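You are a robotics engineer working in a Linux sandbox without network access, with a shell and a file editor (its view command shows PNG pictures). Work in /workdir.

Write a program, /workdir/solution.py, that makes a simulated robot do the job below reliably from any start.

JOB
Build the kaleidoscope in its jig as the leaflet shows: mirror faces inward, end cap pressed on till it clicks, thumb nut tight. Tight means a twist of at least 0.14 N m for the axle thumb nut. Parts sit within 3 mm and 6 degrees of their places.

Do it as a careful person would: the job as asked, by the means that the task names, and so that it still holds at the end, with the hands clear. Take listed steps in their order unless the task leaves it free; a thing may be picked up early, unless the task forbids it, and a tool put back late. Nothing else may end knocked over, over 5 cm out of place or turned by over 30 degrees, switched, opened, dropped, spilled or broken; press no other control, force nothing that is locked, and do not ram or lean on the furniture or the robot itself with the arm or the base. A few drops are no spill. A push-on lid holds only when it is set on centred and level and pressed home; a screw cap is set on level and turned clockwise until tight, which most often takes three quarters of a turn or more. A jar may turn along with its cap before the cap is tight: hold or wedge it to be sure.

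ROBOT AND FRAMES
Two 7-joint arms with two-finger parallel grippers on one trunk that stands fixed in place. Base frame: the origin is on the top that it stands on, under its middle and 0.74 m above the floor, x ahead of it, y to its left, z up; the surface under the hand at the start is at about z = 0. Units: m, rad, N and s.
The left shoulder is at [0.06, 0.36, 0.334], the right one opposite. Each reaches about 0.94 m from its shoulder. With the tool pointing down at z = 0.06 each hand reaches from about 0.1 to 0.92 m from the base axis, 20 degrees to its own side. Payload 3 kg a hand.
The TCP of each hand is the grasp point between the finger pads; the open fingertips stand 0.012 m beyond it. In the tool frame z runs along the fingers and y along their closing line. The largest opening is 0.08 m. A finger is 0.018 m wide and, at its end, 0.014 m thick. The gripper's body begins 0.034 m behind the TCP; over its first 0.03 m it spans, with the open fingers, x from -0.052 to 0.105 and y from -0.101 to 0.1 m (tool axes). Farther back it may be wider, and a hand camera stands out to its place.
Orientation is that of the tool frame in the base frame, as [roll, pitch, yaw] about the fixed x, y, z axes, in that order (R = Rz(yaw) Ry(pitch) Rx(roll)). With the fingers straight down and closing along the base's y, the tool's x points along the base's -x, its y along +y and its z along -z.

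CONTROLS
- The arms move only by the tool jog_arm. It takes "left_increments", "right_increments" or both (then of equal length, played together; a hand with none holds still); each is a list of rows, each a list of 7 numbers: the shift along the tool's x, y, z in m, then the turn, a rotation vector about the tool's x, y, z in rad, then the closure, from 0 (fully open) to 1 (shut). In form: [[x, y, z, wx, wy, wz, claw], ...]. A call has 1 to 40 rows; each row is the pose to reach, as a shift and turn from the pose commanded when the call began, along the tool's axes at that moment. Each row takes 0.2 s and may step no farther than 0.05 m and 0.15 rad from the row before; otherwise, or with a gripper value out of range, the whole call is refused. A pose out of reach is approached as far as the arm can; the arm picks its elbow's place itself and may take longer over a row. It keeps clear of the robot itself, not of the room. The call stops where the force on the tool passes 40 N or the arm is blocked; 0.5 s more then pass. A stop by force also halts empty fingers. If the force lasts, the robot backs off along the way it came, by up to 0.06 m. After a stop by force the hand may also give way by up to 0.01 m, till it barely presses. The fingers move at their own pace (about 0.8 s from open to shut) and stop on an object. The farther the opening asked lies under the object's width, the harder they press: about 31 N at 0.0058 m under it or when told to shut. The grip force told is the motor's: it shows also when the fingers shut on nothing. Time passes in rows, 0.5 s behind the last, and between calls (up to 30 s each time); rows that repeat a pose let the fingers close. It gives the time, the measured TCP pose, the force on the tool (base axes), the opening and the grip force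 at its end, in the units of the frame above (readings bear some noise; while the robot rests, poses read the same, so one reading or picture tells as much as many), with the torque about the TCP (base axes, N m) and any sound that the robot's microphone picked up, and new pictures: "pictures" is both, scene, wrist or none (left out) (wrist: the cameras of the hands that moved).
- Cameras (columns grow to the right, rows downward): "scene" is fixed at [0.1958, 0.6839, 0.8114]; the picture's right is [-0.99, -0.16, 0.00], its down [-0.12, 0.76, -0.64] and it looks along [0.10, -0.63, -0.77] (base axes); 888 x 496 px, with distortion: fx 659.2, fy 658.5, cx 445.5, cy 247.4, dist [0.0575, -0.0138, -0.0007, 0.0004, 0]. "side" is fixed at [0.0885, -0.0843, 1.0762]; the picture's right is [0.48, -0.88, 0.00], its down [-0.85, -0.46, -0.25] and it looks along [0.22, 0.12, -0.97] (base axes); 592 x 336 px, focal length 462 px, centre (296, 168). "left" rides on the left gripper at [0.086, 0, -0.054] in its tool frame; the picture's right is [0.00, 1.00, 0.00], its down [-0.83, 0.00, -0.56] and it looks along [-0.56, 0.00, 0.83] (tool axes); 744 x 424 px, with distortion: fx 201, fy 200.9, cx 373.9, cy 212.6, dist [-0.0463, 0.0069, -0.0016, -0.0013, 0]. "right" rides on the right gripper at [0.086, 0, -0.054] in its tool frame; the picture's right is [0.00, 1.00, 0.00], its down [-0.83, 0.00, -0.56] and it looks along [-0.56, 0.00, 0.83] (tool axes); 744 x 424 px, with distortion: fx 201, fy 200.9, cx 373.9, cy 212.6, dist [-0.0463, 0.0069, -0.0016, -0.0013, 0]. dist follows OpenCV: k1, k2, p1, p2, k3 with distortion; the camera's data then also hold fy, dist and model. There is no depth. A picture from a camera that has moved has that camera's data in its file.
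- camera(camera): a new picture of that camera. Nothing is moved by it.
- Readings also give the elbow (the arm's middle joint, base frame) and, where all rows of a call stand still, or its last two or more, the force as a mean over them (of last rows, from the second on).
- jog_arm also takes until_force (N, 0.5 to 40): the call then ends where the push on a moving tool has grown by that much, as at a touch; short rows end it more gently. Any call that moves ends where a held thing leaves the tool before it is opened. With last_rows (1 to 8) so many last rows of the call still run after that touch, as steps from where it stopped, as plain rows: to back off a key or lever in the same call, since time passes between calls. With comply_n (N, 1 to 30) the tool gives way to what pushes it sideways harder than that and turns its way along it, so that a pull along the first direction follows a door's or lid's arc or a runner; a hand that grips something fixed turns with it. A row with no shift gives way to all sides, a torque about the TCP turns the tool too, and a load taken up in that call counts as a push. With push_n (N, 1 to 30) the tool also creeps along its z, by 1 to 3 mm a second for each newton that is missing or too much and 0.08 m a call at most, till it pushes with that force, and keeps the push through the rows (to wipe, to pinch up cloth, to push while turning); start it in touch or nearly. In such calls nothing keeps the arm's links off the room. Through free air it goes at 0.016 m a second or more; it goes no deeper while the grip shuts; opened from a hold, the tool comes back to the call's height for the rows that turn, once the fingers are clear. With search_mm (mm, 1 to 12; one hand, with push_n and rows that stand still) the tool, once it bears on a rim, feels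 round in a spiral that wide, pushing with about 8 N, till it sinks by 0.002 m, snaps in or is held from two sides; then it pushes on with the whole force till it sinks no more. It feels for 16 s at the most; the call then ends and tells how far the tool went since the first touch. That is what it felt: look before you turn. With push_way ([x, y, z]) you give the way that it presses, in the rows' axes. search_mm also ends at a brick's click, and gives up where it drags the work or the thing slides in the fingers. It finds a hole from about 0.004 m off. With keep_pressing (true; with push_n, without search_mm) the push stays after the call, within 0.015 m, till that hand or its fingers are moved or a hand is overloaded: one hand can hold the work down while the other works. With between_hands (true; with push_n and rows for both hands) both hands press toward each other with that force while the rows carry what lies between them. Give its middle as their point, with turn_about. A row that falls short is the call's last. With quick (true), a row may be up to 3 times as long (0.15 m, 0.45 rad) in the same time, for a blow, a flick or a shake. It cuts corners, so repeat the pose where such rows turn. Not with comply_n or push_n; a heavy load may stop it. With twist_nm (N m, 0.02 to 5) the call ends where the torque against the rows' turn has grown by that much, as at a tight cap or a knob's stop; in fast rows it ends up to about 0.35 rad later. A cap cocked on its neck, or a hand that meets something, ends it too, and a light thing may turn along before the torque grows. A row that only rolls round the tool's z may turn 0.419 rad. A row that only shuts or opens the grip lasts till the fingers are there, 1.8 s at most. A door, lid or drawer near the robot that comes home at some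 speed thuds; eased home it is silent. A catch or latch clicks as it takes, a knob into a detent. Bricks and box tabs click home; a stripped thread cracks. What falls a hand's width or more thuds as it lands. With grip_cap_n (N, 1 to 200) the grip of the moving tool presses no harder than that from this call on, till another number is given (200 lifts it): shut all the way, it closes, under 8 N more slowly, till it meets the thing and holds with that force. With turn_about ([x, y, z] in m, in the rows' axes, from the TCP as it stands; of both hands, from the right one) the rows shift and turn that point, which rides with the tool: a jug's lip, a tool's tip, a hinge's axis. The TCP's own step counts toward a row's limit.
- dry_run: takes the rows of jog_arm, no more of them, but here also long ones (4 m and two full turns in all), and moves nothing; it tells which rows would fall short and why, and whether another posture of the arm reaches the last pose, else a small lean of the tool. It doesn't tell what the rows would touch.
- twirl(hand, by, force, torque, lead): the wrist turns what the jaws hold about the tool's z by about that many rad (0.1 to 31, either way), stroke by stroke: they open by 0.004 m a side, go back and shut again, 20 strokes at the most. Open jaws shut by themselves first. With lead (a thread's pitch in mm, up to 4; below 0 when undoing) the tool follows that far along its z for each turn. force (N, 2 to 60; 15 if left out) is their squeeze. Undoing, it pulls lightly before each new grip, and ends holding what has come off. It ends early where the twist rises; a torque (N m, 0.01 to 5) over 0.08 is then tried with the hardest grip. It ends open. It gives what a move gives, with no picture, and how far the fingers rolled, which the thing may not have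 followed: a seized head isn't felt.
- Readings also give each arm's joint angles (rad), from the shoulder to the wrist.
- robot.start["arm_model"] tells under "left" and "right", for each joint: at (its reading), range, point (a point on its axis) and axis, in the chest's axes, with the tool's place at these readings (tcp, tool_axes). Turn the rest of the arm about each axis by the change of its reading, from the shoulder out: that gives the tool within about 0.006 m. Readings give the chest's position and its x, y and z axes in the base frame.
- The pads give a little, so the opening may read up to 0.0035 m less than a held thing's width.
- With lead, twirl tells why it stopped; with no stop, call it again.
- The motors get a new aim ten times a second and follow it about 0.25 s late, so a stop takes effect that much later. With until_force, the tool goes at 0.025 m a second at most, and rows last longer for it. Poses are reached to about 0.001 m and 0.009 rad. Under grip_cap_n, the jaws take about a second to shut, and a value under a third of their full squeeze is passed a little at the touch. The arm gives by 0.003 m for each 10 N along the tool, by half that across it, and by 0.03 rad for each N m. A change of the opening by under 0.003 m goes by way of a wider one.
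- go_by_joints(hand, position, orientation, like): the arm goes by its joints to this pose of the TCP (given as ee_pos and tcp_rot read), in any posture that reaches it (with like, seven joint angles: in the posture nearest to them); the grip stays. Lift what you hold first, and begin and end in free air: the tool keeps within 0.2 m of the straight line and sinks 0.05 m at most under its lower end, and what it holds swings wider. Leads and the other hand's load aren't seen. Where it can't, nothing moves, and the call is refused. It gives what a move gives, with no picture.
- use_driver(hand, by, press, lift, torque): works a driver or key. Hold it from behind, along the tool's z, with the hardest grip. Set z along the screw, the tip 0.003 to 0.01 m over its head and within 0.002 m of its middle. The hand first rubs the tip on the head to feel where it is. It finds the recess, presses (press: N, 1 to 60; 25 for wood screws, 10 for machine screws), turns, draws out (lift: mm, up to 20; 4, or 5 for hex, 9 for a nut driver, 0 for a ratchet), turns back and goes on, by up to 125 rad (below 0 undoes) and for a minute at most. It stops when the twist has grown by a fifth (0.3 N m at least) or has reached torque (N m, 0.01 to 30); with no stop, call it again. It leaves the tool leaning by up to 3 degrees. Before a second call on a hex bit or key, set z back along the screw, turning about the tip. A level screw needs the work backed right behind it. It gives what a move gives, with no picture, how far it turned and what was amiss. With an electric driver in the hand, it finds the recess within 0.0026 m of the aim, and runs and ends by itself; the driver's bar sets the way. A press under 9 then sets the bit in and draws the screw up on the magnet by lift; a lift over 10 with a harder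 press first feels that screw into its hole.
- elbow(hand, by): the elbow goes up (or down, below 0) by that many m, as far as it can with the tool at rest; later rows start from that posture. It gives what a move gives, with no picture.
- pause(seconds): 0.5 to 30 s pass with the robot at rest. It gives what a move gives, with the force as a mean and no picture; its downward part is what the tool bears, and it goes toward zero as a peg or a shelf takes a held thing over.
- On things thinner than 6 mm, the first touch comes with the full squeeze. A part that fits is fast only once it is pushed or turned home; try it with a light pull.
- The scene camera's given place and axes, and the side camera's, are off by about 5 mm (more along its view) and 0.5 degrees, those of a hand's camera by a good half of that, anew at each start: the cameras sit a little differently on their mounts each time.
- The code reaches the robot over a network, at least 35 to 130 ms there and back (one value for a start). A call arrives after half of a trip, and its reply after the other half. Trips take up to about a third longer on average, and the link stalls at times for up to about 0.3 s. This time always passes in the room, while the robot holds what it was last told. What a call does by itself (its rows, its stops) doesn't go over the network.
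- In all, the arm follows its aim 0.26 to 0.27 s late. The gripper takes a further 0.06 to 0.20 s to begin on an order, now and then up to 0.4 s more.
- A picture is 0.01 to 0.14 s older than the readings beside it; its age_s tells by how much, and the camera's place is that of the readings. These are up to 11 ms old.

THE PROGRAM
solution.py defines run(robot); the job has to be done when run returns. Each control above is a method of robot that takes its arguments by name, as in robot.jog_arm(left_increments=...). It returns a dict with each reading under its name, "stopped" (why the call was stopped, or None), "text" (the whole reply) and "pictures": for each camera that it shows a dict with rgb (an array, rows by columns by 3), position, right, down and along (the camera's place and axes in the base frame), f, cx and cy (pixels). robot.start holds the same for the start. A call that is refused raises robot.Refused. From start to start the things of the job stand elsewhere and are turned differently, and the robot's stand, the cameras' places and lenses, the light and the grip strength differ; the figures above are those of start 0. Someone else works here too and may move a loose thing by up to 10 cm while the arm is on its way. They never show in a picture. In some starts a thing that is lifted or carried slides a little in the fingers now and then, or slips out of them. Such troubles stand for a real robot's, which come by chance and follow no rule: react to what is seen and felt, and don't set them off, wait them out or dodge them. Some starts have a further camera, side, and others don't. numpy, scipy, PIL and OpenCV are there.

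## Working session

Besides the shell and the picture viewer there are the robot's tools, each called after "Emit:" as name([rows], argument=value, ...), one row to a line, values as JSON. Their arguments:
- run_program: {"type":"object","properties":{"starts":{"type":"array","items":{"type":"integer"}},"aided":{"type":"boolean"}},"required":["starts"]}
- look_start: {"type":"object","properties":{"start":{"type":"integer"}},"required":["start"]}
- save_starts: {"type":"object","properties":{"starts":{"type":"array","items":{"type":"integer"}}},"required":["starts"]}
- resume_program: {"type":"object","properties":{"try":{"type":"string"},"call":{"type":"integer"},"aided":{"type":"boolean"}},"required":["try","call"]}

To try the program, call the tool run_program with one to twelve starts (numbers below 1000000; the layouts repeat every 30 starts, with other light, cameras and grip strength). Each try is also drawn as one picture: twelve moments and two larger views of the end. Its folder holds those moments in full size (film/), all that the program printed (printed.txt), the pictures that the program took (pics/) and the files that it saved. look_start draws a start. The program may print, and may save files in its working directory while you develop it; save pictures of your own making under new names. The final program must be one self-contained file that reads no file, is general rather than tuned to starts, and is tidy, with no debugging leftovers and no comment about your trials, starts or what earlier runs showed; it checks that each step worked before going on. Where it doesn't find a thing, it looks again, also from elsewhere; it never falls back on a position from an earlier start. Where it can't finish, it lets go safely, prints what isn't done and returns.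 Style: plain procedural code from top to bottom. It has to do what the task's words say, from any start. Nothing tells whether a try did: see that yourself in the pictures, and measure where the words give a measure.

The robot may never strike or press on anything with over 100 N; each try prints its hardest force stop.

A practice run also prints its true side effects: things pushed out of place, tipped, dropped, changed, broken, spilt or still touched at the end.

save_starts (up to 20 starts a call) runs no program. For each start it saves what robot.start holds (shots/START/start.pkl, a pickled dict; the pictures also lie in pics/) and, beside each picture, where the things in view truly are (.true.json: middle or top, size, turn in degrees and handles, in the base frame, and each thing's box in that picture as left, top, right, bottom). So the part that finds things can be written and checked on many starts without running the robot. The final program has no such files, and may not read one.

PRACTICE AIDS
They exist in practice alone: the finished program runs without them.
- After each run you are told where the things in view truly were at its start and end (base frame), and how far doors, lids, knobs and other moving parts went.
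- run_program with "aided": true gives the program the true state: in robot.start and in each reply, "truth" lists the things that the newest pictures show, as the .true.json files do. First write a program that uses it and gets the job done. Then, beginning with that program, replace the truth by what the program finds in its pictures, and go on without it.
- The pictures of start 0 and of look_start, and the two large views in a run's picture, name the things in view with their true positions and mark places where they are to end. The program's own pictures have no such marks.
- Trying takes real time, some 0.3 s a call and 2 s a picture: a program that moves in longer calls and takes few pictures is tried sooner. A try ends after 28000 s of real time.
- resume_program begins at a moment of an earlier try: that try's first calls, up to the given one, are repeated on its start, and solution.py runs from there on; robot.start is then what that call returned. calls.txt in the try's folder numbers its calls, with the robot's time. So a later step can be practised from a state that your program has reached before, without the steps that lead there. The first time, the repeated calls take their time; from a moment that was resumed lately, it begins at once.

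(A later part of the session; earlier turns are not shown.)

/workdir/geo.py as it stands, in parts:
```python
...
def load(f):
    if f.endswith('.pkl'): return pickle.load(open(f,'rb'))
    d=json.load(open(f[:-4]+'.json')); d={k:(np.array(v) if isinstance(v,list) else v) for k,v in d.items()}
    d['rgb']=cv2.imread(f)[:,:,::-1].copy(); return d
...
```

```bash
cd /workdir && ls && cat devlib.py && cat geo.py && cat solution.py
```

```text
__pycache__
ba0.py
cal0R.npy
devlib.py
geo.py
lst.py
lst2.py
mont.py
pics
runs
shots
solution.py
start0
t1.py
v
import numpy as np, cv2, pickle
from scipy.spatial.transform import Rotation as Rot
DOWN=np.diag([-1.,1.,-1.])
S={}
def Rz(a): return Rot.from_euler('z',a).as_matrix()
def Ry(a): return Rot.from_euler('y',a).as_matrix()
def Rx(a): return Rot.from_euler('x',a).as_matrix()
def init(robot):
    S['r']=robot; S['last']=robot.start; S['claw']={'left':0,'right':0}; S['n']=0
def pose(h):
    d=S['last']; return np.array(d[h+'_ee_pos']),Rot.from_euler('xyz',d[h+'_tcp_rot']).as_matrix()
def note(d):
    S['last']={**S['last'],**d}; return d
def goto(h,p,R=None,claw=None,step=0.04,turn=0.14,hold=0,**kw):
    p0,R0=pose(h)
    if R is None: R=R0
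    if claw is not None: S['claw'][h]=claw
    d=R0.T@(np.array(p)-p0); w=Rot.from_matrix(R0.T@R).as_rotvec()
    n=int(max(1,np.ceil(np.linalg.norm(d)/step),np.ceil(np.linalg.norm(w)/turn)))
    n=min(n,40-hold)
    rows=[[*map(float,d*k/n),*map(float,w*k/n),float(S['claw'][h])] for k in range(1,n+1)]
    rows+= [rows[-1]]*hold
    r=note(S['r'].jog_arm(**{h+'_increments':rows},**kw))
    p1,R1=pose(h)
    print('goto',h,np.round(p,4),'err',np.round((p1-p)*1000,1),np.round(np.degrees(Rot.from_matrix(R1@R.T).as_rotvec()),2),'F',r[h+'_ft_force'],'M',r[h+'_moment'],'w',r[h+'_grip_width'],r[h+'_finger_force'],r['stopped'] or '', r.get('sound',''))
    return r
def snap(cam,name=None):
    r=S['r'].camera(camera=cam)
    pic=r['pictures'][cam]; note(r)
    S['n']+=1
    pic=dict(pic); pic['keys']=list(r); pic['reply']={k:v for k,v in S['last'].items() if k not in('pictures',)}; pic['truth']=r.get('truth')
    pickle.dump(pic,open(f"{name or 'p%03d'%S['n']}.pkl",'wb'))
    return pic
CAMP=np.array([0.086,0,-0.054]); CAMA=np.array([-0.5622,0,0.827])
def look(h,target,dist,R,name=None):
    p=np.array(target)-R@(CAMP+CAMA*dist)
    goto(h,p,R); return snap(h,name)
def camat(h,c,R,name=None):
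    p=np.array(c)-R@CAMP
    goto(h,p,R); return snap(h,name)
import numpy as np, cv2, pickle, json, glob
from scipy.spatial.transform import Rotation as Rot
from scipy.optimize import least_squares
def load(f):
    if f.endswith('.pkl'): return pickle.load(open(f,'rb'))
    d=json.load(open(f[:-4]+'.json')); d={k:(np.array(v) if isinstance(v,list) else v) for k,v in d.items()}
    d['rgb']=cv2.imread(f)[:,:,::-1].copy(); return d
def frame(pic,cal=None):
    R=np.array([pic['right'],pic['down'],pic['along']]).T
    u,_,vt=np.linalg.svd(R); R=u@vt; p=np.array(pic['position'],float)
    if cal is not None:
        p=p+R@cal[:3]; R=R@Rot.from_rotvec(cal[3:6]).as_matrix()
    return p,R
def proj(pic,P,cal=None):
    p,R=frame(pic,cal); q=(np.asarray(P,float)-p)@R
    x=q[...,0]/q[...,2]; y=q[...,1]/q[...,2]
    k1,k2,p1,p2,k3=pic.get('dist',np.zeros(5))
    r=x*x+y*y; k=1+r*(k1+r*(k2+r*k3))
    xd=x*k+2*p1*x*y+p2*(r+2*x*x); yd=y*k+p1*(r+2*y*y)+2*p2*x*y
    return np.stack([pic['f']*xd+pic['cx'],pic.get('fy',pic['f'])*yd+pic['cy']],-1)
def ray(pic,uv,cal=None):
    p,R=frame(pic,cal)
    K=np.array([[pic['f'],0,pic['cx']],[0,pic.get('fy',pic['f']),pic['cy']],[0,0,1]])
    n=cv2.undistortPointsIter(np.array(uv,float).reshape(-1,1,2),K,np.array(pic.get('dist',np.zeros(5)),float),None,None,(3,50,1e-9)).reshape(-1,2)
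    d=np.c_[n,np.ones(len(n))]@R.T
    return p,d/np.linalg.norm(d,axis=1,keepdims=True)
def plane(pic,o,ex,ey,w,h,res,cal=None,grid=0.005,gain=1.0):
    a=np.arange(-w/2,w/2,res)+res/2; b=np.arange(-h/2,h/2,res)+res/2
    A,B=np.meshgrid(a,b); P=np.array(o)+A[...,None]*np.array(ex)-B[...,None]*np.array(ey)
    uv=proj(pic,P,cal).astype(np.float32)
    im=cv2.remap(pic['rgb'][:,:,::-1].copy(),uv[...,0],uv[...,1],cv2.INTER_CUBIC)
    im=np.clip(255*(im/255.*gain)**0.85,0,255).astype(np.uint8)
    if grid:
        for i in range(-40,41):
            for j in range(-40,41):
                x=(i*grid+w/2)/res-.5;y=(j*grid+h/2)/res-.5
                if 0<=x<im.shape[1] and 0<=y<im.shape[0]: cv2.circle(im,(int(round(x)),int(round(y))),2 if (i==0 or j==0) else 1,(255,255,255) if (i%2 or j%2) else (0,0,255),-1)
    return im
def tile(ims,cols,out):
    H=max(i.shape[0] for i in ims);W=max(i.shape[1] for i in ims)
    ims=[cv2.copyMakeBorder(i,0,H-i.shape[0]+2,0,W-i.shape[1]+2,0) for i in ims]
    while len(ims)%cols: ims.append(np.zeros_like(ims[0]))
    cv2.imwrite(out,np.vstack([np.hstack(ims[i:i+cols]) for i in range(0,len(ims),cols)]))
def prep(pic):
    if 'lin' not in pic: pic['lin']=pic['rgb'].astype(np.float32)
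    return pic['lin']
def find_edges(pic,P,T,reach,cal=None,W=None):
    """returns uv, normal, strength; W: optional colour weights (signed along +normal)"""
    im=prep(pic)
    a=proj(pic,P,cal); t=proj(pic,P+1e-4*T,cal)-a; t/=np.linalg.norm(t,axis=1,keepdims=True)+1e-12
    n=np.c_[t[:,1],-t[:,0]]
    s=np.arange(-reach-1,reach+1.01,0.25)
    acc=0
    for k in (-1,0,1):
        q=(a[:,None]+s[None,:,None]*n[:,None]+k*t[:,None]).astype(np.float32)
        acc=acc+cv2.remap(im,q[...,0],q[...,1],cv2.INTER_CUBIC,borderMode=cv2.BORDER_REPLICATE)/3
    g=(acc[:,6:]-acc[:,:-6])/1.5; s=s[3:-3]
    sc=np.linalg.norm(g,axis=2) if W is None else g@np.array(W)
    i=np.clip(sc.argmax(1),1,len(s)-2); r=np.arange(len(i))
    y0,y1,y2=sc[r,i-1],sc[r,i],sc[r,i+1]
    off=s[i]+0.25*np.clip(0.5*(y0-y2)/np.minimum(y0-2*y1+y2,-1e-6),-1,1)
    p,R=frame(pic,cal); z=(P-p)@R
    ok=(y1>=y0)&(y1>=y2)&(a[:,0]>4)&(a[:,0]<739)&(a[:,1]>4)&(a[:,1]<345)&(z[:,2]>0.3*np.hypot(z[:,0],z[:,1]))
    return a+off[:,None]*n,n,y1*ok
def seg(a,b,n,m=0.08):
    a=np.array(a,float);b=np.array(b,float); u=np.linspace(m,1-m,n)[:,None]
    return a+(b-a)*u,np.tile((b-a)/np.linalg.norm(b-a),(n,1))
def draw(pic,Ps,cal=None,sc=3,crop=None,pts=None):
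    im=cv2.resize(pic['rgb'][:,:,::-1],None,fx=sc,fy=sc,interpolation=cv2.INTER_CUBIC)
    im=np.clip(255*(im/255.*1.3)**0.85,0,255).astype(np.uint8)
    for u in proj(pic,Ps,cal):
        if np.all(np.abs(u)<2000): cv2.circle(im,tuple(np.round((u+.5)*sc-.5).astype(int)),1,(0,0,255),-1)
    if pts is not None:
        for u in pts: cv2.circle(im,tuple(np.round((u+.5)*sc-.5).astype(int)),1,(0,255,0),-1)
    if crop is not None:
        c=proj(pic,np.array(crop[0]),cal); r=crop[1]
        im=cv2.getRectSubPix(im,(int(2*r*sc),int(2*r*sc)),(float(int(c[0]*sc)),float(int(c[1]*sc))))
    return im
import sys
sys.path.insert(0,'/workdir')
from devlib import *
def run(robot):
    init(robot)
    rng=np.random.default_rng(1)
    cp,cR=pose('right'); cR=DOWN.copy()
    def mv(p,R,n=None,hold=0):
        nonlocal cp,cR
        d=cR.T@(np.array(p)-cp); w=Rot.from_matrix(cR.T@R).as_rotvec()
        n=n or int(max(1,np.ceil(np.linalg.norm(d)/.04),np.ceil(np.linalg.norm(w)/.14)))
        rows=[[*map(float,d*k/n),*map(float,w*k/n),0.] for k in range(1,n+1)]
        note(robot.jog_arm(right_increments=rows+[rows[-1]]*hold)); cp=np.array(p); cR=R
        q,Q=pose('right')
        print(np.round(cp*1000,2),np.round(q*1000,1),'e',np.round((q-cp)*1000,1),np.round(Rot.from_matrix(R@DOWN.T).as_rotvec()*1000,1),np.round(Rot.from_matrix(Q@DOWN.T).as_rotvec()*1000,1),np.round(Rot.from_matrix(Q@R.T).as_rotvec()*1000,1))
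    c=np.array([0.42,-0.05,0.28])
    mv(c,DOWN,hold=2)
    for i in range(14): mv(c+rng.uniform(-.004,.004,3),DOWN,hold=2)
    for i in range(10): mv(c+[0.0001*i,0,0],DOWN,hold=2)
    for i in range(8): mv(c,Rot.from_rotvec(rng.uniform(-.02,.02,3)).as_matrix()@DOWN,hold=2)
    R=Rz(0.7)@Ry(0.3)@DOWN
    mv(c,R,hold=2)
    for i in range(10): mv(c+rng.uniform(-.004,.004,3),R,hold=2)
    for i in range(8): mv(c,Rot.from_rotvec(rng.uniform(-.02,.02,3)).as_matrix()@R,hold=2)
    for i in range(8): mv(c+[0,0,-0.002*i],R,hold=2)
```

```bash
cd /workdir && cat ba0.py && cat mont.py && cat lst2.py && python lst2.py | head -80; ls runs; cat shots/0/pics/*scene*.true.json | head -150
```

```text
from geo import *
fs=['runs/008_start0/p%03d.pkl'%i for i in range(1,15)]+['runs/005_start0/p%03d.pkl'%i for i in (4,5,6)]
pics=[load(f) for f in fs]
names='cx cy cz rx ry rz bx by byaw bw bl kx ky kyaw kr kz jr jz ax ay ar'.split()
x0=dict(cx=0,cy=0,cz=0,rx=0,ry=0,rz=0,bx=.32,by=.07,byaw=0,bw=.165,bl=.36,kx=.32,ky=.07,kyaw=0,kr=.0162,kz=.121,jr=.0295,jz=.042,ax=.343,ay=.07,ar=.0025)
x=np.array([x0[n] for n in names],float)
def tri(c,r,z,yaw=0): return [np.array([c[0]+2*r*np.cos(a+yaw),c[1]+2*r*np.sin(a+yaw),z]) for a in np.radians([-60,60,180])]
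def model(x,pic):
    d=dict(zip(names,x)); out=[]
    c=np.array(pic['position'])
    Rb=Rot.from_euler('z',d['byaw']).as_matrix()
    B=[np.array([d['bx'],d['by'],0.012])+Rb@[sx*d['bw'],sy*d['bl'],0] for sx,sy in ((1,-1),(1,1),(-1,1),(-1,-1))]
    for i in range(4): out.append(('board',)+seg(B[i],B[(i+1)%4],40,0.02))
    K=tri((d['kx'],d['ky']),d['kr'],d['kz'],d['kyaw']); J=tri((d['bx'],d['by']),d['jr'],d['jz'],d['byaw'])
    for i in range(3):
        n=np.array([np.cos(i*2.094),np.sin(i*2.094),0])
        if (c-[.32,.07,0])@n<0.014: out.append(('rim',)+seg(K[i],K[(i+1)%3],25))
        if (c-[.32,.07,0])@n<0.027 and c[2]>0.2: out.append(('jig',)+seg(J[i],J[(i+1)%3],25))
    v=np.array([0.343,0.07,0])-c; v[2]=0; L=np.linalg.norm(v); v/=L; s=np.array([-v[1],v[0],0])
    if L>0.03:
      for sg in (1,-1):
        o=np.array([d['ax'],d['ay'],0])+sg*s*d['ar']
        out.append(('axle',)+seg(o+[0,0,0.158],o+[0,0,0.188],12))
    return out
for it,reach in enumerate([9,6,4,2.5,2,1.5,1.5]):
    obs=[]
    for p in pics:
        o=[]
        for k,P,T in model(x,p):
            uv,n,w=find_edges(p,P,T,reach if k=='board' else min(reach,3) ,x[:6]); o.append((uv,n,(w>10)*(1 if (k=='board' or it>1) else 0.01)))
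        obs.append(o)
    def res(x,split=False):
        r=[];ks=[]
        for p,o in zip(pics,obs):
            for (k,P,T),(uv,n,w) in zip(model(x,p),o):
                r.append((((proj(p,P,x[:6])-uv)*n).sum(1))[w>0]*w[w>0]); ks+= [k]*(w>0).sum()
        if split: return np.concatenate(r),np.array(ks)
        return np.concatenate(r+[(x-[x0[n] for n in names])*30])
    s=least_squares(res,x,loss='cauchy',f_scale=max(0.3,reach/6),x_scale=0.001); x=s.x
    r,ks=res(x,True)
    print(reach,{k:(round(float(np.median(abs(r[ks==k]))),2),int((ks==k).sum())) for k in set(ks.tolist())})
print({n:round(float(v)*1000,2) for n,v in zip(names,x)})
np.save('cal0R.npy',x[:6])
tile([draw(p,np.vstack([m[1] for m in model(x,p)]),x[:6],sc=3,crop=([.33,.07,.13],95)) for p in [pics[i] for i in (0,1,2,3,4,5,7,12,13)]],3,'v/a.png')
import cv2,sys,numpy as np
# usage: mont.py out cols scale [crop x0,y0,x1,y1|-] rot files...
out,cols,sc,crop,rot=sys.argv[1],int(sys.argv[2]),float(sys.argv[3]),sys.argv[4],int(sys.argv[5])
ims=[]
for f in sys.argv[6:]:
    im=cv2.imread(f)
    if crop!='-':
        x0,y0,x1,y1=map(int,crop.split(',')); im=im[y0:y1,x0:x1]
    if rot: im=im[::-1,::-1]
    im=cv2.resize(im,None,fx=sc,fy=sc,interpolation=cv2.INTER_CUBIC)
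    cv2.putText(im,'/'.join(f.split('/')[-3::2]),(3,12),0,0.45,(255,255,255),1)
    ims.append(im)
H=max(i.shape[0] for i in ims);W=max(i.shape[1] for i in ims)
ims=[cv2.copyMakeBorder(i,0,H-i.shape[0],0,W-i.shape[1],0) for i in ims]
while len(ims)%cols: ims.append(np.zeros_like(ims[0]))
cv2.imwrite(out,np.vstack([np.hstack(ims[i:i+cols]) for i in range(0,len(ims),cols)]))
import json,pickle,glob,sys
import numpy as np
for s in range(40):
    th={}
    for f in glob.glob(f'shots/{s}/pics/*.true.json'):
        for t in json.load(open(f))['things']:
            th[(t['name'],tuple(t['centre']))]=t
    b=([t for t in th.values() if 'barrel' in t['name']]+[dict(centre=[0,0],yaw=0)])[0]
    out=f"{s:2d} B {b['centre'][:2]} {b['yaw']} "
    for n in ['nut','spacer','cap','green','red']:
        l=[t for t in th.values() if n in t['name']]
        if not l: out+=f' {n}:NONE'; continue
        t=l[0]
        out+=f" {n}:({t['centre'][0]:.2f},{t['centre'][1]:.2f},{t['centre'][2]:.3f})"+(f"T{t['tilt']}" if t['tilt'] else '')
    oth=[t['name'] for t in th.values() if not any(k in t['name'] for k in ['nut','spacer','cap','green','red','kaleid','mirror'])]
    print(out,[ (t['yaw']) for t in th.values() if 'mirror' in t['name']],oth)
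 0 B [0.317, 0.07] -90.0  nut:(0.24,0.03,0.019) spacer:(0.41,0.09,0.017) cap:(0.35,0.17,0.024) green:(0.24,-0.29,0.018)T17 red:(0.40,-0.18,0.019) [-90.0, -90.0, -90.0] []
 1 B [0.367, -0.08] -90.0  nut:(0.25,-0.37,0.019) spacer:(0.32,-0.21,0.017) cap:(0.45,-0.02,0.024) green:(0.25,-0.08,0.019) red:(0.49,-0.36,0.019) [-90.0, -90.0, -90.0] []
 2 B [0.367, -0.03] -90.0  nut:(0.43,-0.01,0.019) spacer:(0.31,-0.09,0.017) cap:(0.24,0.11,0.024) green:(0.38,-0.21,0.019) red:(0.26,-0.32,0.019) [-90.0, -90.0, -90.0] []
 3 B [0.367, -0.13] -90.0  nut:(0.48,-0.25,0.019) spacer:(0.19,-0.33,0.005) cap:(0.51,-0.17,0.024) green:(0.26,-0.04,0.019) red:(0.29,-0.33,0.019) [-90.0, -90.0, -90.0] []
 4 B [0.367, 0.02] -90.0  nut:(0.45,-0.02,0.019) spacer:(0.45,-0.32,0.017) cap:(0.42,0.20,0.024) green:(0.49,-0.10,0.019) red:(0.28,-0.14,0.019) [-90.0, -90.0, -90.0] []
 5 B [0.317, -0.13] -90.0  nut:(0.45,-0.38,0.019) spacer:(0.23,-0.48,0.017) cap:(0.24,0.03,0.024) green:(0.15,-0.14,0.018)T18 red:(0.19,-0.26,0.019) [-90.0, -90.0, -90.0] []
 6 B [0.367, -0.08] -90.0  nut:(0.25,-0.35,0.019) spacer:(0.31,-0.14,0.017) cap:(0.43,-0.41,0.024) green:(0.50,-0.19,0.019) red:(0.20,-0.24,0.017)T16 [-90.0, -90.0, -90.0] []
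 7 B [0.367, -0.13] -90.0  nut:(0.27,-0.47,0.019) spacer:(0.22,-0.04,0.017) cap:(0.26,-0.20,0.024) green:(0.26,-0.33,0.019) red:(0.42,-0.32,0.019) [-90.0, -90.0, -90.0] []
 8 B [0.367, -0.08] -90.0  nut:(0.42,-0.40,0.019) spacer:(0.45,-0.14,0.017) cap:(0.30,0.00,0.024) green:(0.26,-0.18,0.019) red:(0.29,-0.44,0.019) [-90.0, -90.0, -90.0] []
 9 B [0.367, -0.08] -90.0  nut:(0.23,-0.40,0.019) spacer:(0.32,-0.46,0.006)T90 cap:(0.46,-0.39,0.024) green:(0.35,-0.36,0.019) red:(0.19,-0.14,0.016)T14 [-90.0, -90.0, -90.0] []
10 B [0.317, 0.02] -90.0  nut:(0.21,0.02,0.019) spacer:NONE cap:(0.21,0.09,0.024) green:(0.39,-0.10,0.019) red:(0.42,0.06,0.019) [-90.0, -90.0, -90.0] ['label feeder']
11 B [0.317, 0.07] -90.0  nut:(0.16,-0.01,0.019) spacer:(0.43,0.04,0.017) cap:(0.26,-0.08,0.024) green:(0.23,-0.25,0.019) red:(0.15,-0.10,0.017)T16 [-90.0, -90.0, -90.0] []
12 B [0.367, -0.08] -90.0  nut:(0.21,-0.15,0.019) spacer:(0.42,-0.14,0.017) cap:(0.41,0.10,0.024) green:(0.26,0.00,0.019) red:(0.47,-0.03,0.019) [-90.0, -90.0, -90.0] []
13 B [0.367, -0.13] -90.0  nut:(0.29,-0.47,0.019) spacer:(0.22,-0.40,0.017) cap:(0.23,-0.09,0.024) green:(0.32,-0.22,0.019) red:(0.47,-0.45,0.019) [-90.0, -90.0, -90.0] []
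14 B [0.367, -0.08] -90.0  nut:(0.48,-0.29,0.019) spacer:(0.26,-0.04,0.017) cap:(0.43,0.04,0.024) green:(0.47,-0.08,0.019) red:(0.23,-0.32,0.019) [-90.0, -90.0, -90.0] []
15 B [0.317, -0.13] -90.0  nut:(0.14,-0.43,0.012)T90 spacer:(0.17,-0.07,0.017) cap:(0.42,-0.09,0.024) green:(0.20,-0.16,0.019) red:(0.24,-0.40,0.019) [-90.0, -90.0, -90.0] []
16 B [0.317, -0.03] -90.0  nut:(0.28,-0.32,0.019) spacer:(0.46,-0.07,0.017) cap:(0.41,0.07,0.024) green:(0.40,-0.32,0.019) red:(0.20,-0.25,0.019) [-90.0, -90.0, -90.0] []
17 B [0.367, -0.08] -90.0  nut:(0.22,-0.20,0.019) spacer:(0.34,-0.16,0.017) cap:(0.28,-0.26,0.024) green:(0.24,-0.01,0.019) red:(0.45,-0.36,0.019) [-90.0, -90.0, -90.0] []
18 B [0.367, -0.08] -90.0  nut:(0.47,-0.10,0.019) spacer:(0.46,-0.22,0.017) cap:(0.25,0.05,0.024) green:(0.21,-0.33,0.019) red:(0.21,-0.11,0.019) [-90.0, -90.0, -90.0] []
19 B [0, 0] 0  nut:(0.49,-0.02,0.019) spacer:(0.51,-0.16,0.017) cap:(0.22,-0.32,0.024) green:(0.46,-0.29,0.019) red:(0.33,-0.23,0.019) [-90.0, -90.0, -90.0] []
20 B [0.317, -0.13] -90.0  nut:(0.45,-0.18,0.019) spacer:(0.34,-0.48,0.017) cap:(0.26,-0.49,0.024) green:(0.41,-0.26,0.019) red:(0.24,-0.28,0.019) [-90.0, -90.0, -90.0] []
21 B [0.367, -0.13] -90.0  nut:(0.44,-0.15,0.019) spacer:(0.22,-0.21,0.017) cap:(0.27,0.03,0.024) green:(0.46,0.00,0.019) red:(0.48,-0.33,0.019) [-90.0, -90.0, -90.0] []
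22 B [0.317, -0.03] -90.0  nut:(0.16,-0.15,0.019) spacer:(0.21,0.05,0.017) cap:(0.20,0.17,0.024) green:(0.41,-0.14,0.019) red:(0.22,-0.06,0.019) [-90.0, -90.0, -90.0] []
23 B [0.317, 0.02] -90.0  nut:(0.20,-0.17,0.019) spacer:(0.24,-0.04,0.017) cap:(0.22,0.06,0.024) green:(0.36,-0.09,0.019) red:(0.29,-0.28,0.019) [-90.0, -90.0, -90.0] []
24 B [0, 0] 0  nut:(0.41,-0.09,0.019) spacer:NONE cap:(0.23,-0.07,0.024) green:(0.42,0.03,0.019) red:(0.44,-0.23,0.019) [-90.0, -90.0, -90.0] []
25 B [0.367, 0.02] -90.0  nut:(0.50,-0.23,0.019) spacer:(0.22,-0.07,0.017) cap:(0.24,0.14,0.024) green:(0.27,-0.34,0.019) red:(0.48,-0.10,0.019) [-90.0, -90.0, -90.0] []
26 B [0.367, -0.08] -90.0  nut:(0.21,-0.18,0.019) spacer:(0.38,-0.02,0.017) cap:(0.49,-0.13,0.024) green:(0.31,-0.20,0.019) red:(0.50,-0.33,0.019) [-90.0, -90.0, -90.0] []
27 B [0, 0] 0  nut:(0.41,-0.01,0.019) spacer:(0.28,-0.21,0.017) cap:(0.43,0.12,0.024) green:(0.20,-0.26,0.019) red:(0.45,-0.16,0.019) [-90.0, -90.0, -90.0] []
28 B [0.367, -0.08] -90.0  nut:(0.42,-0.14,0.019) spacer:(0.40,-0.01,0.017) cap:(0.30,0.13,0.024) green:(0.22,-0.31,0.019) red:(0.31,-0.43,0.019) [-90.0, -90.0, -90.0] []
29 B [0.367, -0.13] -90.0  nut:(0.34,-0.41,0.019) spacer:(0.28,0.02,0.017) cap:(0.22,-0.09,0.024) green:(0.35,-0.24,0.019) red:(0.48,-0.30,0.019) [-90.0, -90.0, -90.0] []
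30 B [0.317, 0.07] -90.0  nut:(0.24,0.03,0.019) spacer:(0.41,0.09,0.017) cap:(0.35,0.17,0.024) green:(0.24,-0.29,0.018)T17 red:(0.40,-0.18,0.019) [-90.0, -90.0, -90.0] []
31 B [0.367, -0.08] -90.0  nut:(0.25,-0.37,0.019) spacer:(0.32,-0.21,0.017) cap:(0.45,-0.02,0.024) green:(0.25,-0.08,0.019) red:(0.49,-0.36,0.019) [-90.0, -90.0, -90.0] []
32 B [0.367, -0.03] -90.0  nut:(0.43,-0.01,0.019) spacer:(0.31,-0.09,0.017) cap:(0.24,0.11,0.024) green:(0.38,-0.21,0.019) red:(0.26,-0.32,0.019) [-90.0, -90.0, -90.0] []
33 B [0.367, -0.13] -90.0  nut:(0.48,-0.25,0.019) spacer:(0.19,-0.33,0.005) cap:(0.51,-0.17,0.024) green:(0.26,-0.04,0.019) red:(0.29,-0.33,0.019) [-90.0, -90.0, -90.0] []
34 B [0.367, 0.02] -90.0  nut:(0.45,-0.02,0.019) spacer:(0.45,-0.32,0.017) cap:(0.41,0.20,0.024) green:(0.49,-0.10,0.019) red:(0.28,-0.14,0.019) [-90.0, -90.0, -90.0] []
35 B [0.317, -0.13] -90.0  nut:(0.45,-0.38,0.019) spacer:(0.23,-0.48,0.017) cap:(0.24,0.03,0.024) green:(0.15,-0.14,0.018)T18 red:(0.19,-0.26,0.019) [-90.0, -90.0, -90.0] []
36 B [0.367, -0.08] -90.0  nut:(0.25,-0.35,0.019) spacer:(0.31,-0.14,0.017) cap:(0.43,-0.41,0.024) green:(0.50,-0.19,0.019) red:(0.20,-0.24,0.017)T16 [-90.0, -90.0, -90.0] []
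37 B [0.367, -0.13] -90.0  nut:(0.27,-0.47,0.019) spacer:(0.22,-0.04,0.017) cap:(0.26,-0.20,0.024) green:(0.26,-0.33,0.019) red:(0.42,-0.32,0.019) [-90.0, -90.0, -90.0] []
38 B [0.367, -0.08] -90.0  nut:(0.42,-0.40,0.019) spacer:(0.45,-0.14,0.017) cap:(0.30,0.00,0.024) green:(0.26,-0.18,0.019) red:(0.29,-0.44,0.019) [-90.0, -90.0, -90.0] []
39 B [0.367, -0.08] -90.0  nut:(0.23,-0.40,0.019) spacer:(0.32,-0.46,0.006)T90 cap:(0.46,-0.39,0.024) green:(0.35,-0.36,0.019) red:(0.19,-0.14,0.016)T14 [-90.0, -90.0, -90.0] []
003_start8
004_start0
005_start0
006_start0
007_start0
008_start0
009_start0
{"time_s": 0.0, "things": [{"name": "mirror strip", "centre": [0.299, 0.2, 0.077], "size": [0.032, 0.002, 0.122], "yaw": -90.0, "tilt": 1, "foot_top_z": [0.016, 0.138], "box": [425, 282, 432, 346]}, {"name": "mirror strip", "centre": [0.299, 0.265, 0.077], "size": [0.032, 0.002, 0.122], "yaw": -90.0, "tilt": 1, "foot_top_z": [0.016, 0.138], "box": [415, 324, 422, 388]}, {"name": "mirror strip", "centre": [0.299, 0.33, 0.077], "size": [0.032, 0.002, 0.122], "yaw": -90.0, "tilt": 1, "foot_top_z": [0.016, 0.138], "box": [404, 371, 413, 435]}, {"name": "red colour wheel", "centre": [0.404, -0.181, 0.019], "size": [0.076, 0.076, 0.014], "yaw": -122.0, "tilt": 0, "foot_top_z": [0.012, 0.026], "box": [390, 140, 431, 171]}, {"name": "green colour wheel", "centre": [0.243, -0.295, 0.018], "size": [0.076, 0.076, 0.014], "yaw": 57.0, "tilt": 17, "foot_top_z": [-0.004, 0.04], "box": [486, 117, 527, 134]}, {"name": "black spacer", "centre": [0.408, 0.086, 0.017], "size": [0.014, 0.014, 0.01], "yaw": 41.0, "tilt": 0, "foot_top_z": [0.012, 0.022], "box": [369, 264, 377, 275]}, {"name": "brass end cap", "centre": [0.352, 0.173, 0.024], "size": [0.058, 0.05, 0.024], "yaw": -109.0, "tilt": 0, "foot_top_z":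 [0.012, 0.036], "box": [370, 296, 411, 331]}, {"name": "axle thumb nut", "centre": [0.245, 0.033, 0.019], "size": [0.025, 0.025, 0.014], "yaw": 123.0, "tilt": 0, "foot_top_z": [0.012, 0.026], "box": [474, 247, 491, 263]}, {"name": "kaleidoscope leaflet", "centre": [0.622, 0.023, 0.133], "size": [0.42, 0.193, 0.265], "yaw": -88.0, "tilt": 0, "foot_top_z": [0.0, 0.265], "box": [96, 186, 321, 345]}, {"name": "kaleidoscope barrel", "centre": [0.317, 0.07, 0.106], "size": [0.058, 0.061, 0.189], "yaw": -90.0, "tilt": 0, "foot_top_z": [0.012, 0.201], "box": [409, 180, 453, 273]}, {"name": "kaleidoscope work board", "centre": [0.32, 0.07, 0.021], "size": [0.72, 0.33, 0.042], "yaw": -90.0, "tilt": 0, "foot_top_z": [0.0, 0.042], "box": [242, 115, 554, 500]}]}
```

View /workdir/start0/pics/000_scene.png

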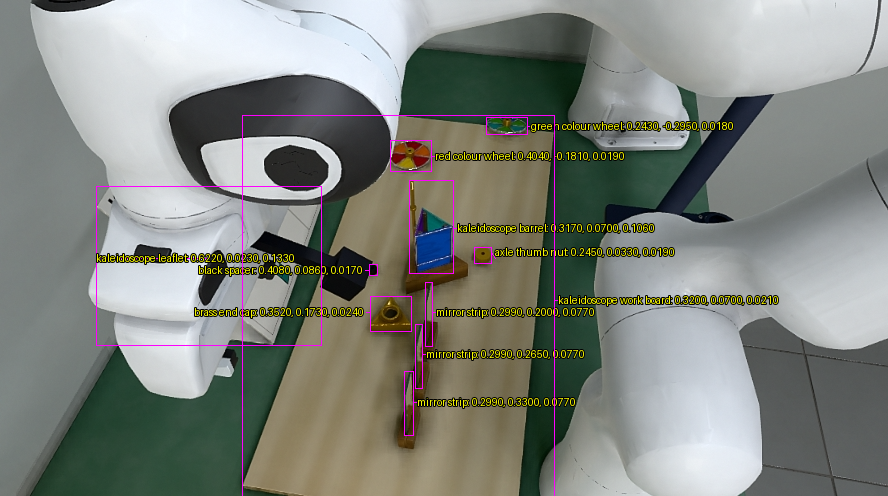

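```bash
cd /workdir && ls -la v runs/00[4-8]_start0 runs/008_start0/pics | head -150; python - <<'E'
import pickle
d=pickle.load(open('shots/0/start.pkl','rb'))
import json
print(d.keys())
print(json.dumps(d['arm_model'],default=lambda o:o.tolist()))
E
```

```text
runs/004_start0:
total 9388
drwxr-xr-x 4 agent agent    4096 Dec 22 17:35 .
drwxr-xr-x 9 agent agent    4096 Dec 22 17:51 ..
-rw-r--r-- 1 agent agent     295 Jan  1  1970 calls.txt
drwxr-xr-x 2 agent agent    4096 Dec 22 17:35 film
-rw-r--r-- 1 agent agent  965379 Jan  1  1970 film.png
-rw-r--r-- 1 agent agent  953692 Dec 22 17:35 p001.pkl
-rw-r--r-- 1 agent agent  953685 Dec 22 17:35 p002.pkl
-rw-r--r-- 1 agent agent  953688 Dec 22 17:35 p003.pkl
-rw-r--r-- 1 agent agent  953689 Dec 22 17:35 p004.pkl
-rw-r--r-- 1 agent agent  953691 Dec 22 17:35 p005.pkl
-rw-r--r-- 1 agent agent  953694 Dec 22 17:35 p006.pkl
-rw-r--r-- 1 agent agent  953688 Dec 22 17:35 p007.pkl
-rw-r--r-- 1 agent agent 1328664 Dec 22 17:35 p008.pkl
-rw-r--r-- 1 agent agent  603798 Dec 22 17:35 p009.pkl
drwxr-xr-x 2 agent agent    4096 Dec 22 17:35 pics
-rw-r--r-- 1 agent agent    2606 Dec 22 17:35 printed.txt
-rw-r--r-- 1 agent agent     704 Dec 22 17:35 solution.py

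runs/005_start0:
total 16056
drwxr-xr-x 4 agent agent    4096 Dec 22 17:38 .
drwxr-xr-x 9 agent agent    4096 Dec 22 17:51 ..
-rw-r--r-- 1 agent agent     848 Jan  1  1970 calls.txt
drwxr-xr-x 2 agent agent    4096 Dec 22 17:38 film
-rw-r--r-- 1 agent agent 1118686 Jan  1  1970 film.png
-rw-r--r-- 1 agent agent  954237 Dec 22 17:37 p001.pkl
-rw-r--r-- 1 agent agent  954245 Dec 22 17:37 p002.pkl
-rw-r--r-- 1 agent agent  954243 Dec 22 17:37 p003.pkl
-rw-r--r-- 1 agent agent  954246 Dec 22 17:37 p004.pkl
-rw-r--r-- 1 agent agent  954242 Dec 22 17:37 p005.pkl
-rw-r--r-- 1 agent agent  954242 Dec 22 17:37 p006.pkl
-rw-r--r-- 1 agent agent  954239 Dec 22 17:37 p007.pkl
-rw-r--r-- 1 agent agent  954241 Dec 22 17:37 p008.pkl
-rw-r--r-- 1 agent agent  954238 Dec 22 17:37 p009.pkl
-rw-r--r-- 1 agent agent  954244 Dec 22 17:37 p010.pkl
-rw-r--r-- 1 agent agent  954241 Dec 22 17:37 p011.pkl
-rw-r--r-- 1 agent agent  953953 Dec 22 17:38 p012.pkl
-rw-r--r-- 1 agent agent  954521 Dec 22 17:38 p013.pkl
-rw-r--r-- 1 agent agent  954518 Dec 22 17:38 p014.pkl
-rw-r--r-- 1 agent agent  954527 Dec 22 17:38 p015.pkl
-rw-r--r-- 1 agent agent  954374 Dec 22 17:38 p016.pkl
drwxr-xr-x 2 agent agent    4096 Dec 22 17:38 pics
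-rw-r--r-- 1 agent agent    4230 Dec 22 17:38 printed.txt
-rw-r--r-- 1 agent agent    1876 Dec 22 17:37 solution.py

runs/006_start0:
total 1048
drwxr-xr-x 4 agent agent    4096 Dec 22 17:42 .
drwxr-xr-x 9 agent agent    4096 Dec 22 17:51 ..
-rw-r--r-- 1 agent agent     946 Jan  1  1970 calls.txt
drwxr-xr-x 2 agent agent    4096 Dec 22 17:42 film
-rw-r--r-- 1 agent agent 1037177 Jan  1  1970 film.png
drwxr-xr-x 2 agent agent    4096 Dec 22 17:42 pics
-rw-r--r-- 1 agent agent    5395 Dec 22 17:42 printed.txt
-rw-r--r-- 1 agent agent     947 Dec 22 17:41 solution.py

runs/007_start0:
total 25140
drwxr-xr-x 4 agent agent   4096 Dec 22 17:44 .
drwxr-xr-x 9 agent agent   4096 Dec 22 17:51 ..
-rw-r--r-- 1 agent agent    944 Jan  1  1970 calls.txt
drwxr-xr-x 2 agent agent   4096 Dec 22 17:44 film
-rw-r--r-- 1 agent agent 896636 Jan  1  1970 film.png
-rw-r--r-- 1 agent agent 951704 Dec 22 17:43 p001.pkl
-rw-r--r-- 1 agent agent 951710 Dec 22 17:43 p002.pkl
-rw-r--r-- 1 agent agent 951710 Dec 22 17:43 p003.pkl
-rw-r--r-- 1 agent agent 951710 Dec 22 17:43 p004.pkl
-rw-r--r-- 1 agent agent 951710 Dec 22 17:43 p005.pkl
-rw-r--r-- 1 agent agent 951710 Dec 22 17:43 p006.pkl
-rw-r--r-- 1 agent agent 951710 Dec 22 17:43 p007.pkl
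-rw-r--r-- 1 agent agent 951710 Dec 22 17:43 p008.pkl
-rw-r--r-- 1 agent agent 951710 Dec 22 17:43 p009.pkl
-rw-r--r-- 1 agent agent 951710 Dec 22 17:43 p010.pkl
-rw-r--r-- 1 agent agent 951710 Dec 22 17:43 p011.pkl
-rw-r--r-- 1 agent agent 951710 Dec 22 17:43 p012.pkl
-rw-r--r-- 1 agent agent 951710 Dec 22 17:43 p013.pkl
-rw-r--r-- 1 agent agent 951710 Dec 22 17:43 p014.pkl
-rw-r--r-- 1 agent agent 951710 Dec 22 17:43 p015.pkl
-rw-r--r-- 1 agent agent 951710 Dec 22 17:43 p016.pkl
-rw-r--r-- 1 agent agent 951710 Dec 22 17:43 p017.pkl
-rw-r--r-- 1 agent agent 951710 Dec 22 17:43 p018.pkl
-rw-r--r-- 1 agent agent 951710 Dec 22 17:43 p019.pkl
-rw-r--r-- 1 agent agent 951710 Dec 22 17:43 p020.pkl
-rw-r--r-- 1 agent agent 951710 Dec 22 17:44 p021.pkl
-rw-r--r-- 1 agent agent 951710 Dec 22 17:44 p022.pkl
-rw-r--r-- 1 agent agent 951710 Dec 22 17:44 p023.pkl
-rw-r--r-- 1 agent agent 951710 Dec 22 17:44 p024.pkl
-rw-r--r-- 1 agent agent 951710 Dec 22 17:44 p025.pkl
-rw-r--r-- 1 agent agent 951710 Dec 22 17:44 p026.pkl
drwxr-xr-x 2 agent agent   4096 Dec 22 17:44 pics
-rw-r--r-- 1 agent agent   5333 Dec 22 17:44 printed.txt
-rw-r--r-- 1 agent agent    677 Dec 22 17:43 solution.py

runs/008_start0:
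total 18984
drwxr-xr-x 4 agent agent    4096 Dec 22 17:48 .
drwxr-xr-x 9 agent agent    4096 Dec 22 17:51 ..
-rw-r--r-- 1 agent agent    1190 Jan  1  1970 calls.txt
drwxr-xr-x 2 agent agent    4096 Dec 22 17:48 film
-rw-r--r-- 1 agent agent 1251118 Jan  1  1970 film.png
-rw-r--r-- 1 agent agent  951605 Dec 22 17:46 p001.pkl
-rw-r--r-- 1 agent agent  951611 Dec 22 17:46 p002.pkl
-rw-r--r-- 1 agent agent  951611 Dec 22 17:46 p003.pkl
-rw-r--r-- 1 agent agent  951611 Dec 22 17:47 p004.pkl
-rw-r--r-- 1 agent agent  951611 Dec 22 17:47 p005.pkl
-rw-r--r-- 1 agent agent  951611 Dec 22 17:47 p006.pkl
-rw-r--r-- 1 agent agent  951611 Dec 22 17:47 p007.pkl
-rw-r--r-- 1 agent agent  951611 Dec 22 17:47 p008.pkl
-rw-r--r-- 1 agent agent  951611 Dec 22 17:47 p009.pkl
-rw-r--r-- 1 agent agent  951611 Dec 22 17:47 p010.pkl
-rw-r--r-- 1 agent agent  951611 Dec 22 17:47 p011.pkl
-rw-r--r-- 1 agent agent  951611 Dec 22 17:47 p012.pkl
-rw-r--r-- 1 agent agent  951611 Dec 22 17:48 p013.pkl
-rw-r--r-- 1 agent agent  951611 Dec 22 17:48 p014.pkl
-rw-r--r-- 1 agent agent  951366 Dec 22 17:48 p015.pkl
-rw-r--r-- 1 agent agent  951366 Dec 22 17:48 p016.pkl
-rw-r--r-- 1 agent agent  951366 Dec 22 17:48 p017.pkl
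-rw-r--r-- 1 agent agent 1326342 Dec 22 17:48 p018.pkl
-rw-r--r-- 1 agent agent  601626 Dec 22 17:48 p019.pkl
drwxr-xr-x 2 agent agent    4096 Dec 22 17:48 pics
-rw-r--r-- 1 agent agent    6218 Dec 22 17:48 printed.txt
-rw-r--r-- 1 agent agent    1820 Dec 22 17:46 solution.py

runs/008_start0/pics:
total 8636
drwxr-xr-x 2 agent agent   4096 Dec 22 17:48 .
drwxr-xr-x 4 agent agent   4096 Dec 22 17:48 ..
-rw-r--r-- 1 agent agent    273 Jan  1  1970 000_left.json
-rw-r--r-- 1 agent agent 360140 Jan  1  1970 000_left.png
-rw-r--r-- 1 agent agent    272 Jan  1  1970 000_right.json
-rw-r--r-- 1 agent agent 354290 Jan  1  1970 000_right.png
-rw-r--r-- 1 agent agent    277 Jan  1  1970 000_scene.json
-rw-r--r-- 1 agent agent 520046 Jan  1  1970 000_scene.png
-rw-r--r-- 1 agent agent    198 Jan  1  1970 000_side.json
-rw-r--r-- 1 agent agent 283349 Jan  1  1970 000_side.png
-rw-r--r-- 1 agent agent    280 Jan  1  1970 006_right.json
-rw-r--r-- 1 agent agent 377876 Jan  1  1970 006_right.png
-rw-r--r-- 1 agent agent    275 Jan  1  1970 009_right.json
-rw-r--r-- 1 agent agent 359180 Jan  1  1970 009_right.png
-rw-r--r-- 1 agent agent    278 Jan  1  1970 013_right.json
-rw-r--r-- 1 agent agent 382964 Jan  1  1970 013_right.png
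-rw-r--r-- 1 agent agent    283 Jan  1  1970 016_right.json
-rw-r--r-- 1 agent agent 376668 Jan  1  1970 016_right.png
-rw-r--r-- 1 agent agent    278 Jan  1  1970 020_right.json
-rw-r--r-- 1 agent agent 360920 Jan  1  1970 020_right.png
-rw-r--r-- 1 agent agent    279 Jan  1  1970 023_right.json
-rw-r--r-- 1 agent agent 384408 Jan  1  1970 023_right.png
-rw-r--r-- 1 agent agent    274 Jan  1  1970 034_right.json
dict_keys(['stopped', 'text', 't', 'left_ee_pos', 'left_tcp_rot', 'left_ft_force', 'left_moment', 'left_grip_width', 'left_finger_force', 'left_joint angles', 'left_elbow', 'right_ee_pos', 'right_tcp_rot', 'right_ft_force', 'right_moment', 'right_grip_width', 'right_finger_force', 'right_joint angles', 'right_elbow', 'chest position', 'chest axes', 'pictures', 'arm_model'])
{"left": {"at": [-0.10681, -0.65869, -0.02827, 2.58501, -0.0185, 1.21527, -0.1227], "range": [[-2.86234, 2.86234], [-1.72788, 1.72788], [-2.86234, 2.86234], [0.10472, 3.03687], [-2.86234, 2.86234], [-0.57596, 3.12414], [-3.64774, 2.07694]], "point": [[0.06, 0.36, 0.0], [0.06, 0.36, 0.0], [-0.1323, 0.3394, 0.2499], [-0.0677, 0.3487, 0.3004], [0.3179, 0.3977, 0.244], [0.3179, 0.3977, 0.244], [0.4052, 0.4085, 0.137]], "axis": [[0.0, 0.0, -1.0], [-0.1066, 0.9943, 0.0], [0.6086, 0.0652, -0.7908], [-0.1288, 0.9915, -0.0173], [-0.9304, -0.1148, 0.3482], [-0.1224, 0.9925, 0.0], [0.0, 0.0, 1.0]], "slides": [false, false, false, false, false, false, false], "tcp": [0.4052, 0.4085, 0.037], "tool_axes": [[-1.0, 0.0, 0.0], [0.0, 1.0, 0.0], [0.0, 0.0, -1.0]]}, "right": {"at": [0.42743, 0.07575, 0.08378, 1.95477, -0.00698, 1.11143, 0.51417], "range": [[-2.86234, 2.86234], [-1.72788, 1.72788], [-2.86234, 2.86234], [0.10472, 3.03687], [-2.86234, 2.86234], [-0.57596, 3.12414], [-3.64774, 2.07694]], "point": [[0.06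, -0.36, 0.0], [0.06, -0.36, 0.0], [0.0818, -0.3501, 0.3151], [0.1535, -0.3098, 0.3089], [0.4853, -0.123, 0.2126], [0.4853, -0.123, 0.2126], [0.5619, -0.0798, 0.1056]], "axis": [[0.0, 0.0, 1.0], [-0.4146, 0.91, 0.0], [0.0689, 0.0314, 0.9971], [-0.4891, 0.8722, 0.0063], [0.7804, 0.4408, -0.4434], [-0.4918, 0.8707, 0.0], [0.0, 0.0, -1.0]], "slides": [false, false, false, false, false, false, false], "tcp": [0.5619, -0.0798, 0.0056], "tool_axes": [[-1.0, 0.0, 0.0], [0.0, 1.0, 0.0], [0.0, 0.0, -1.0]]}}
```

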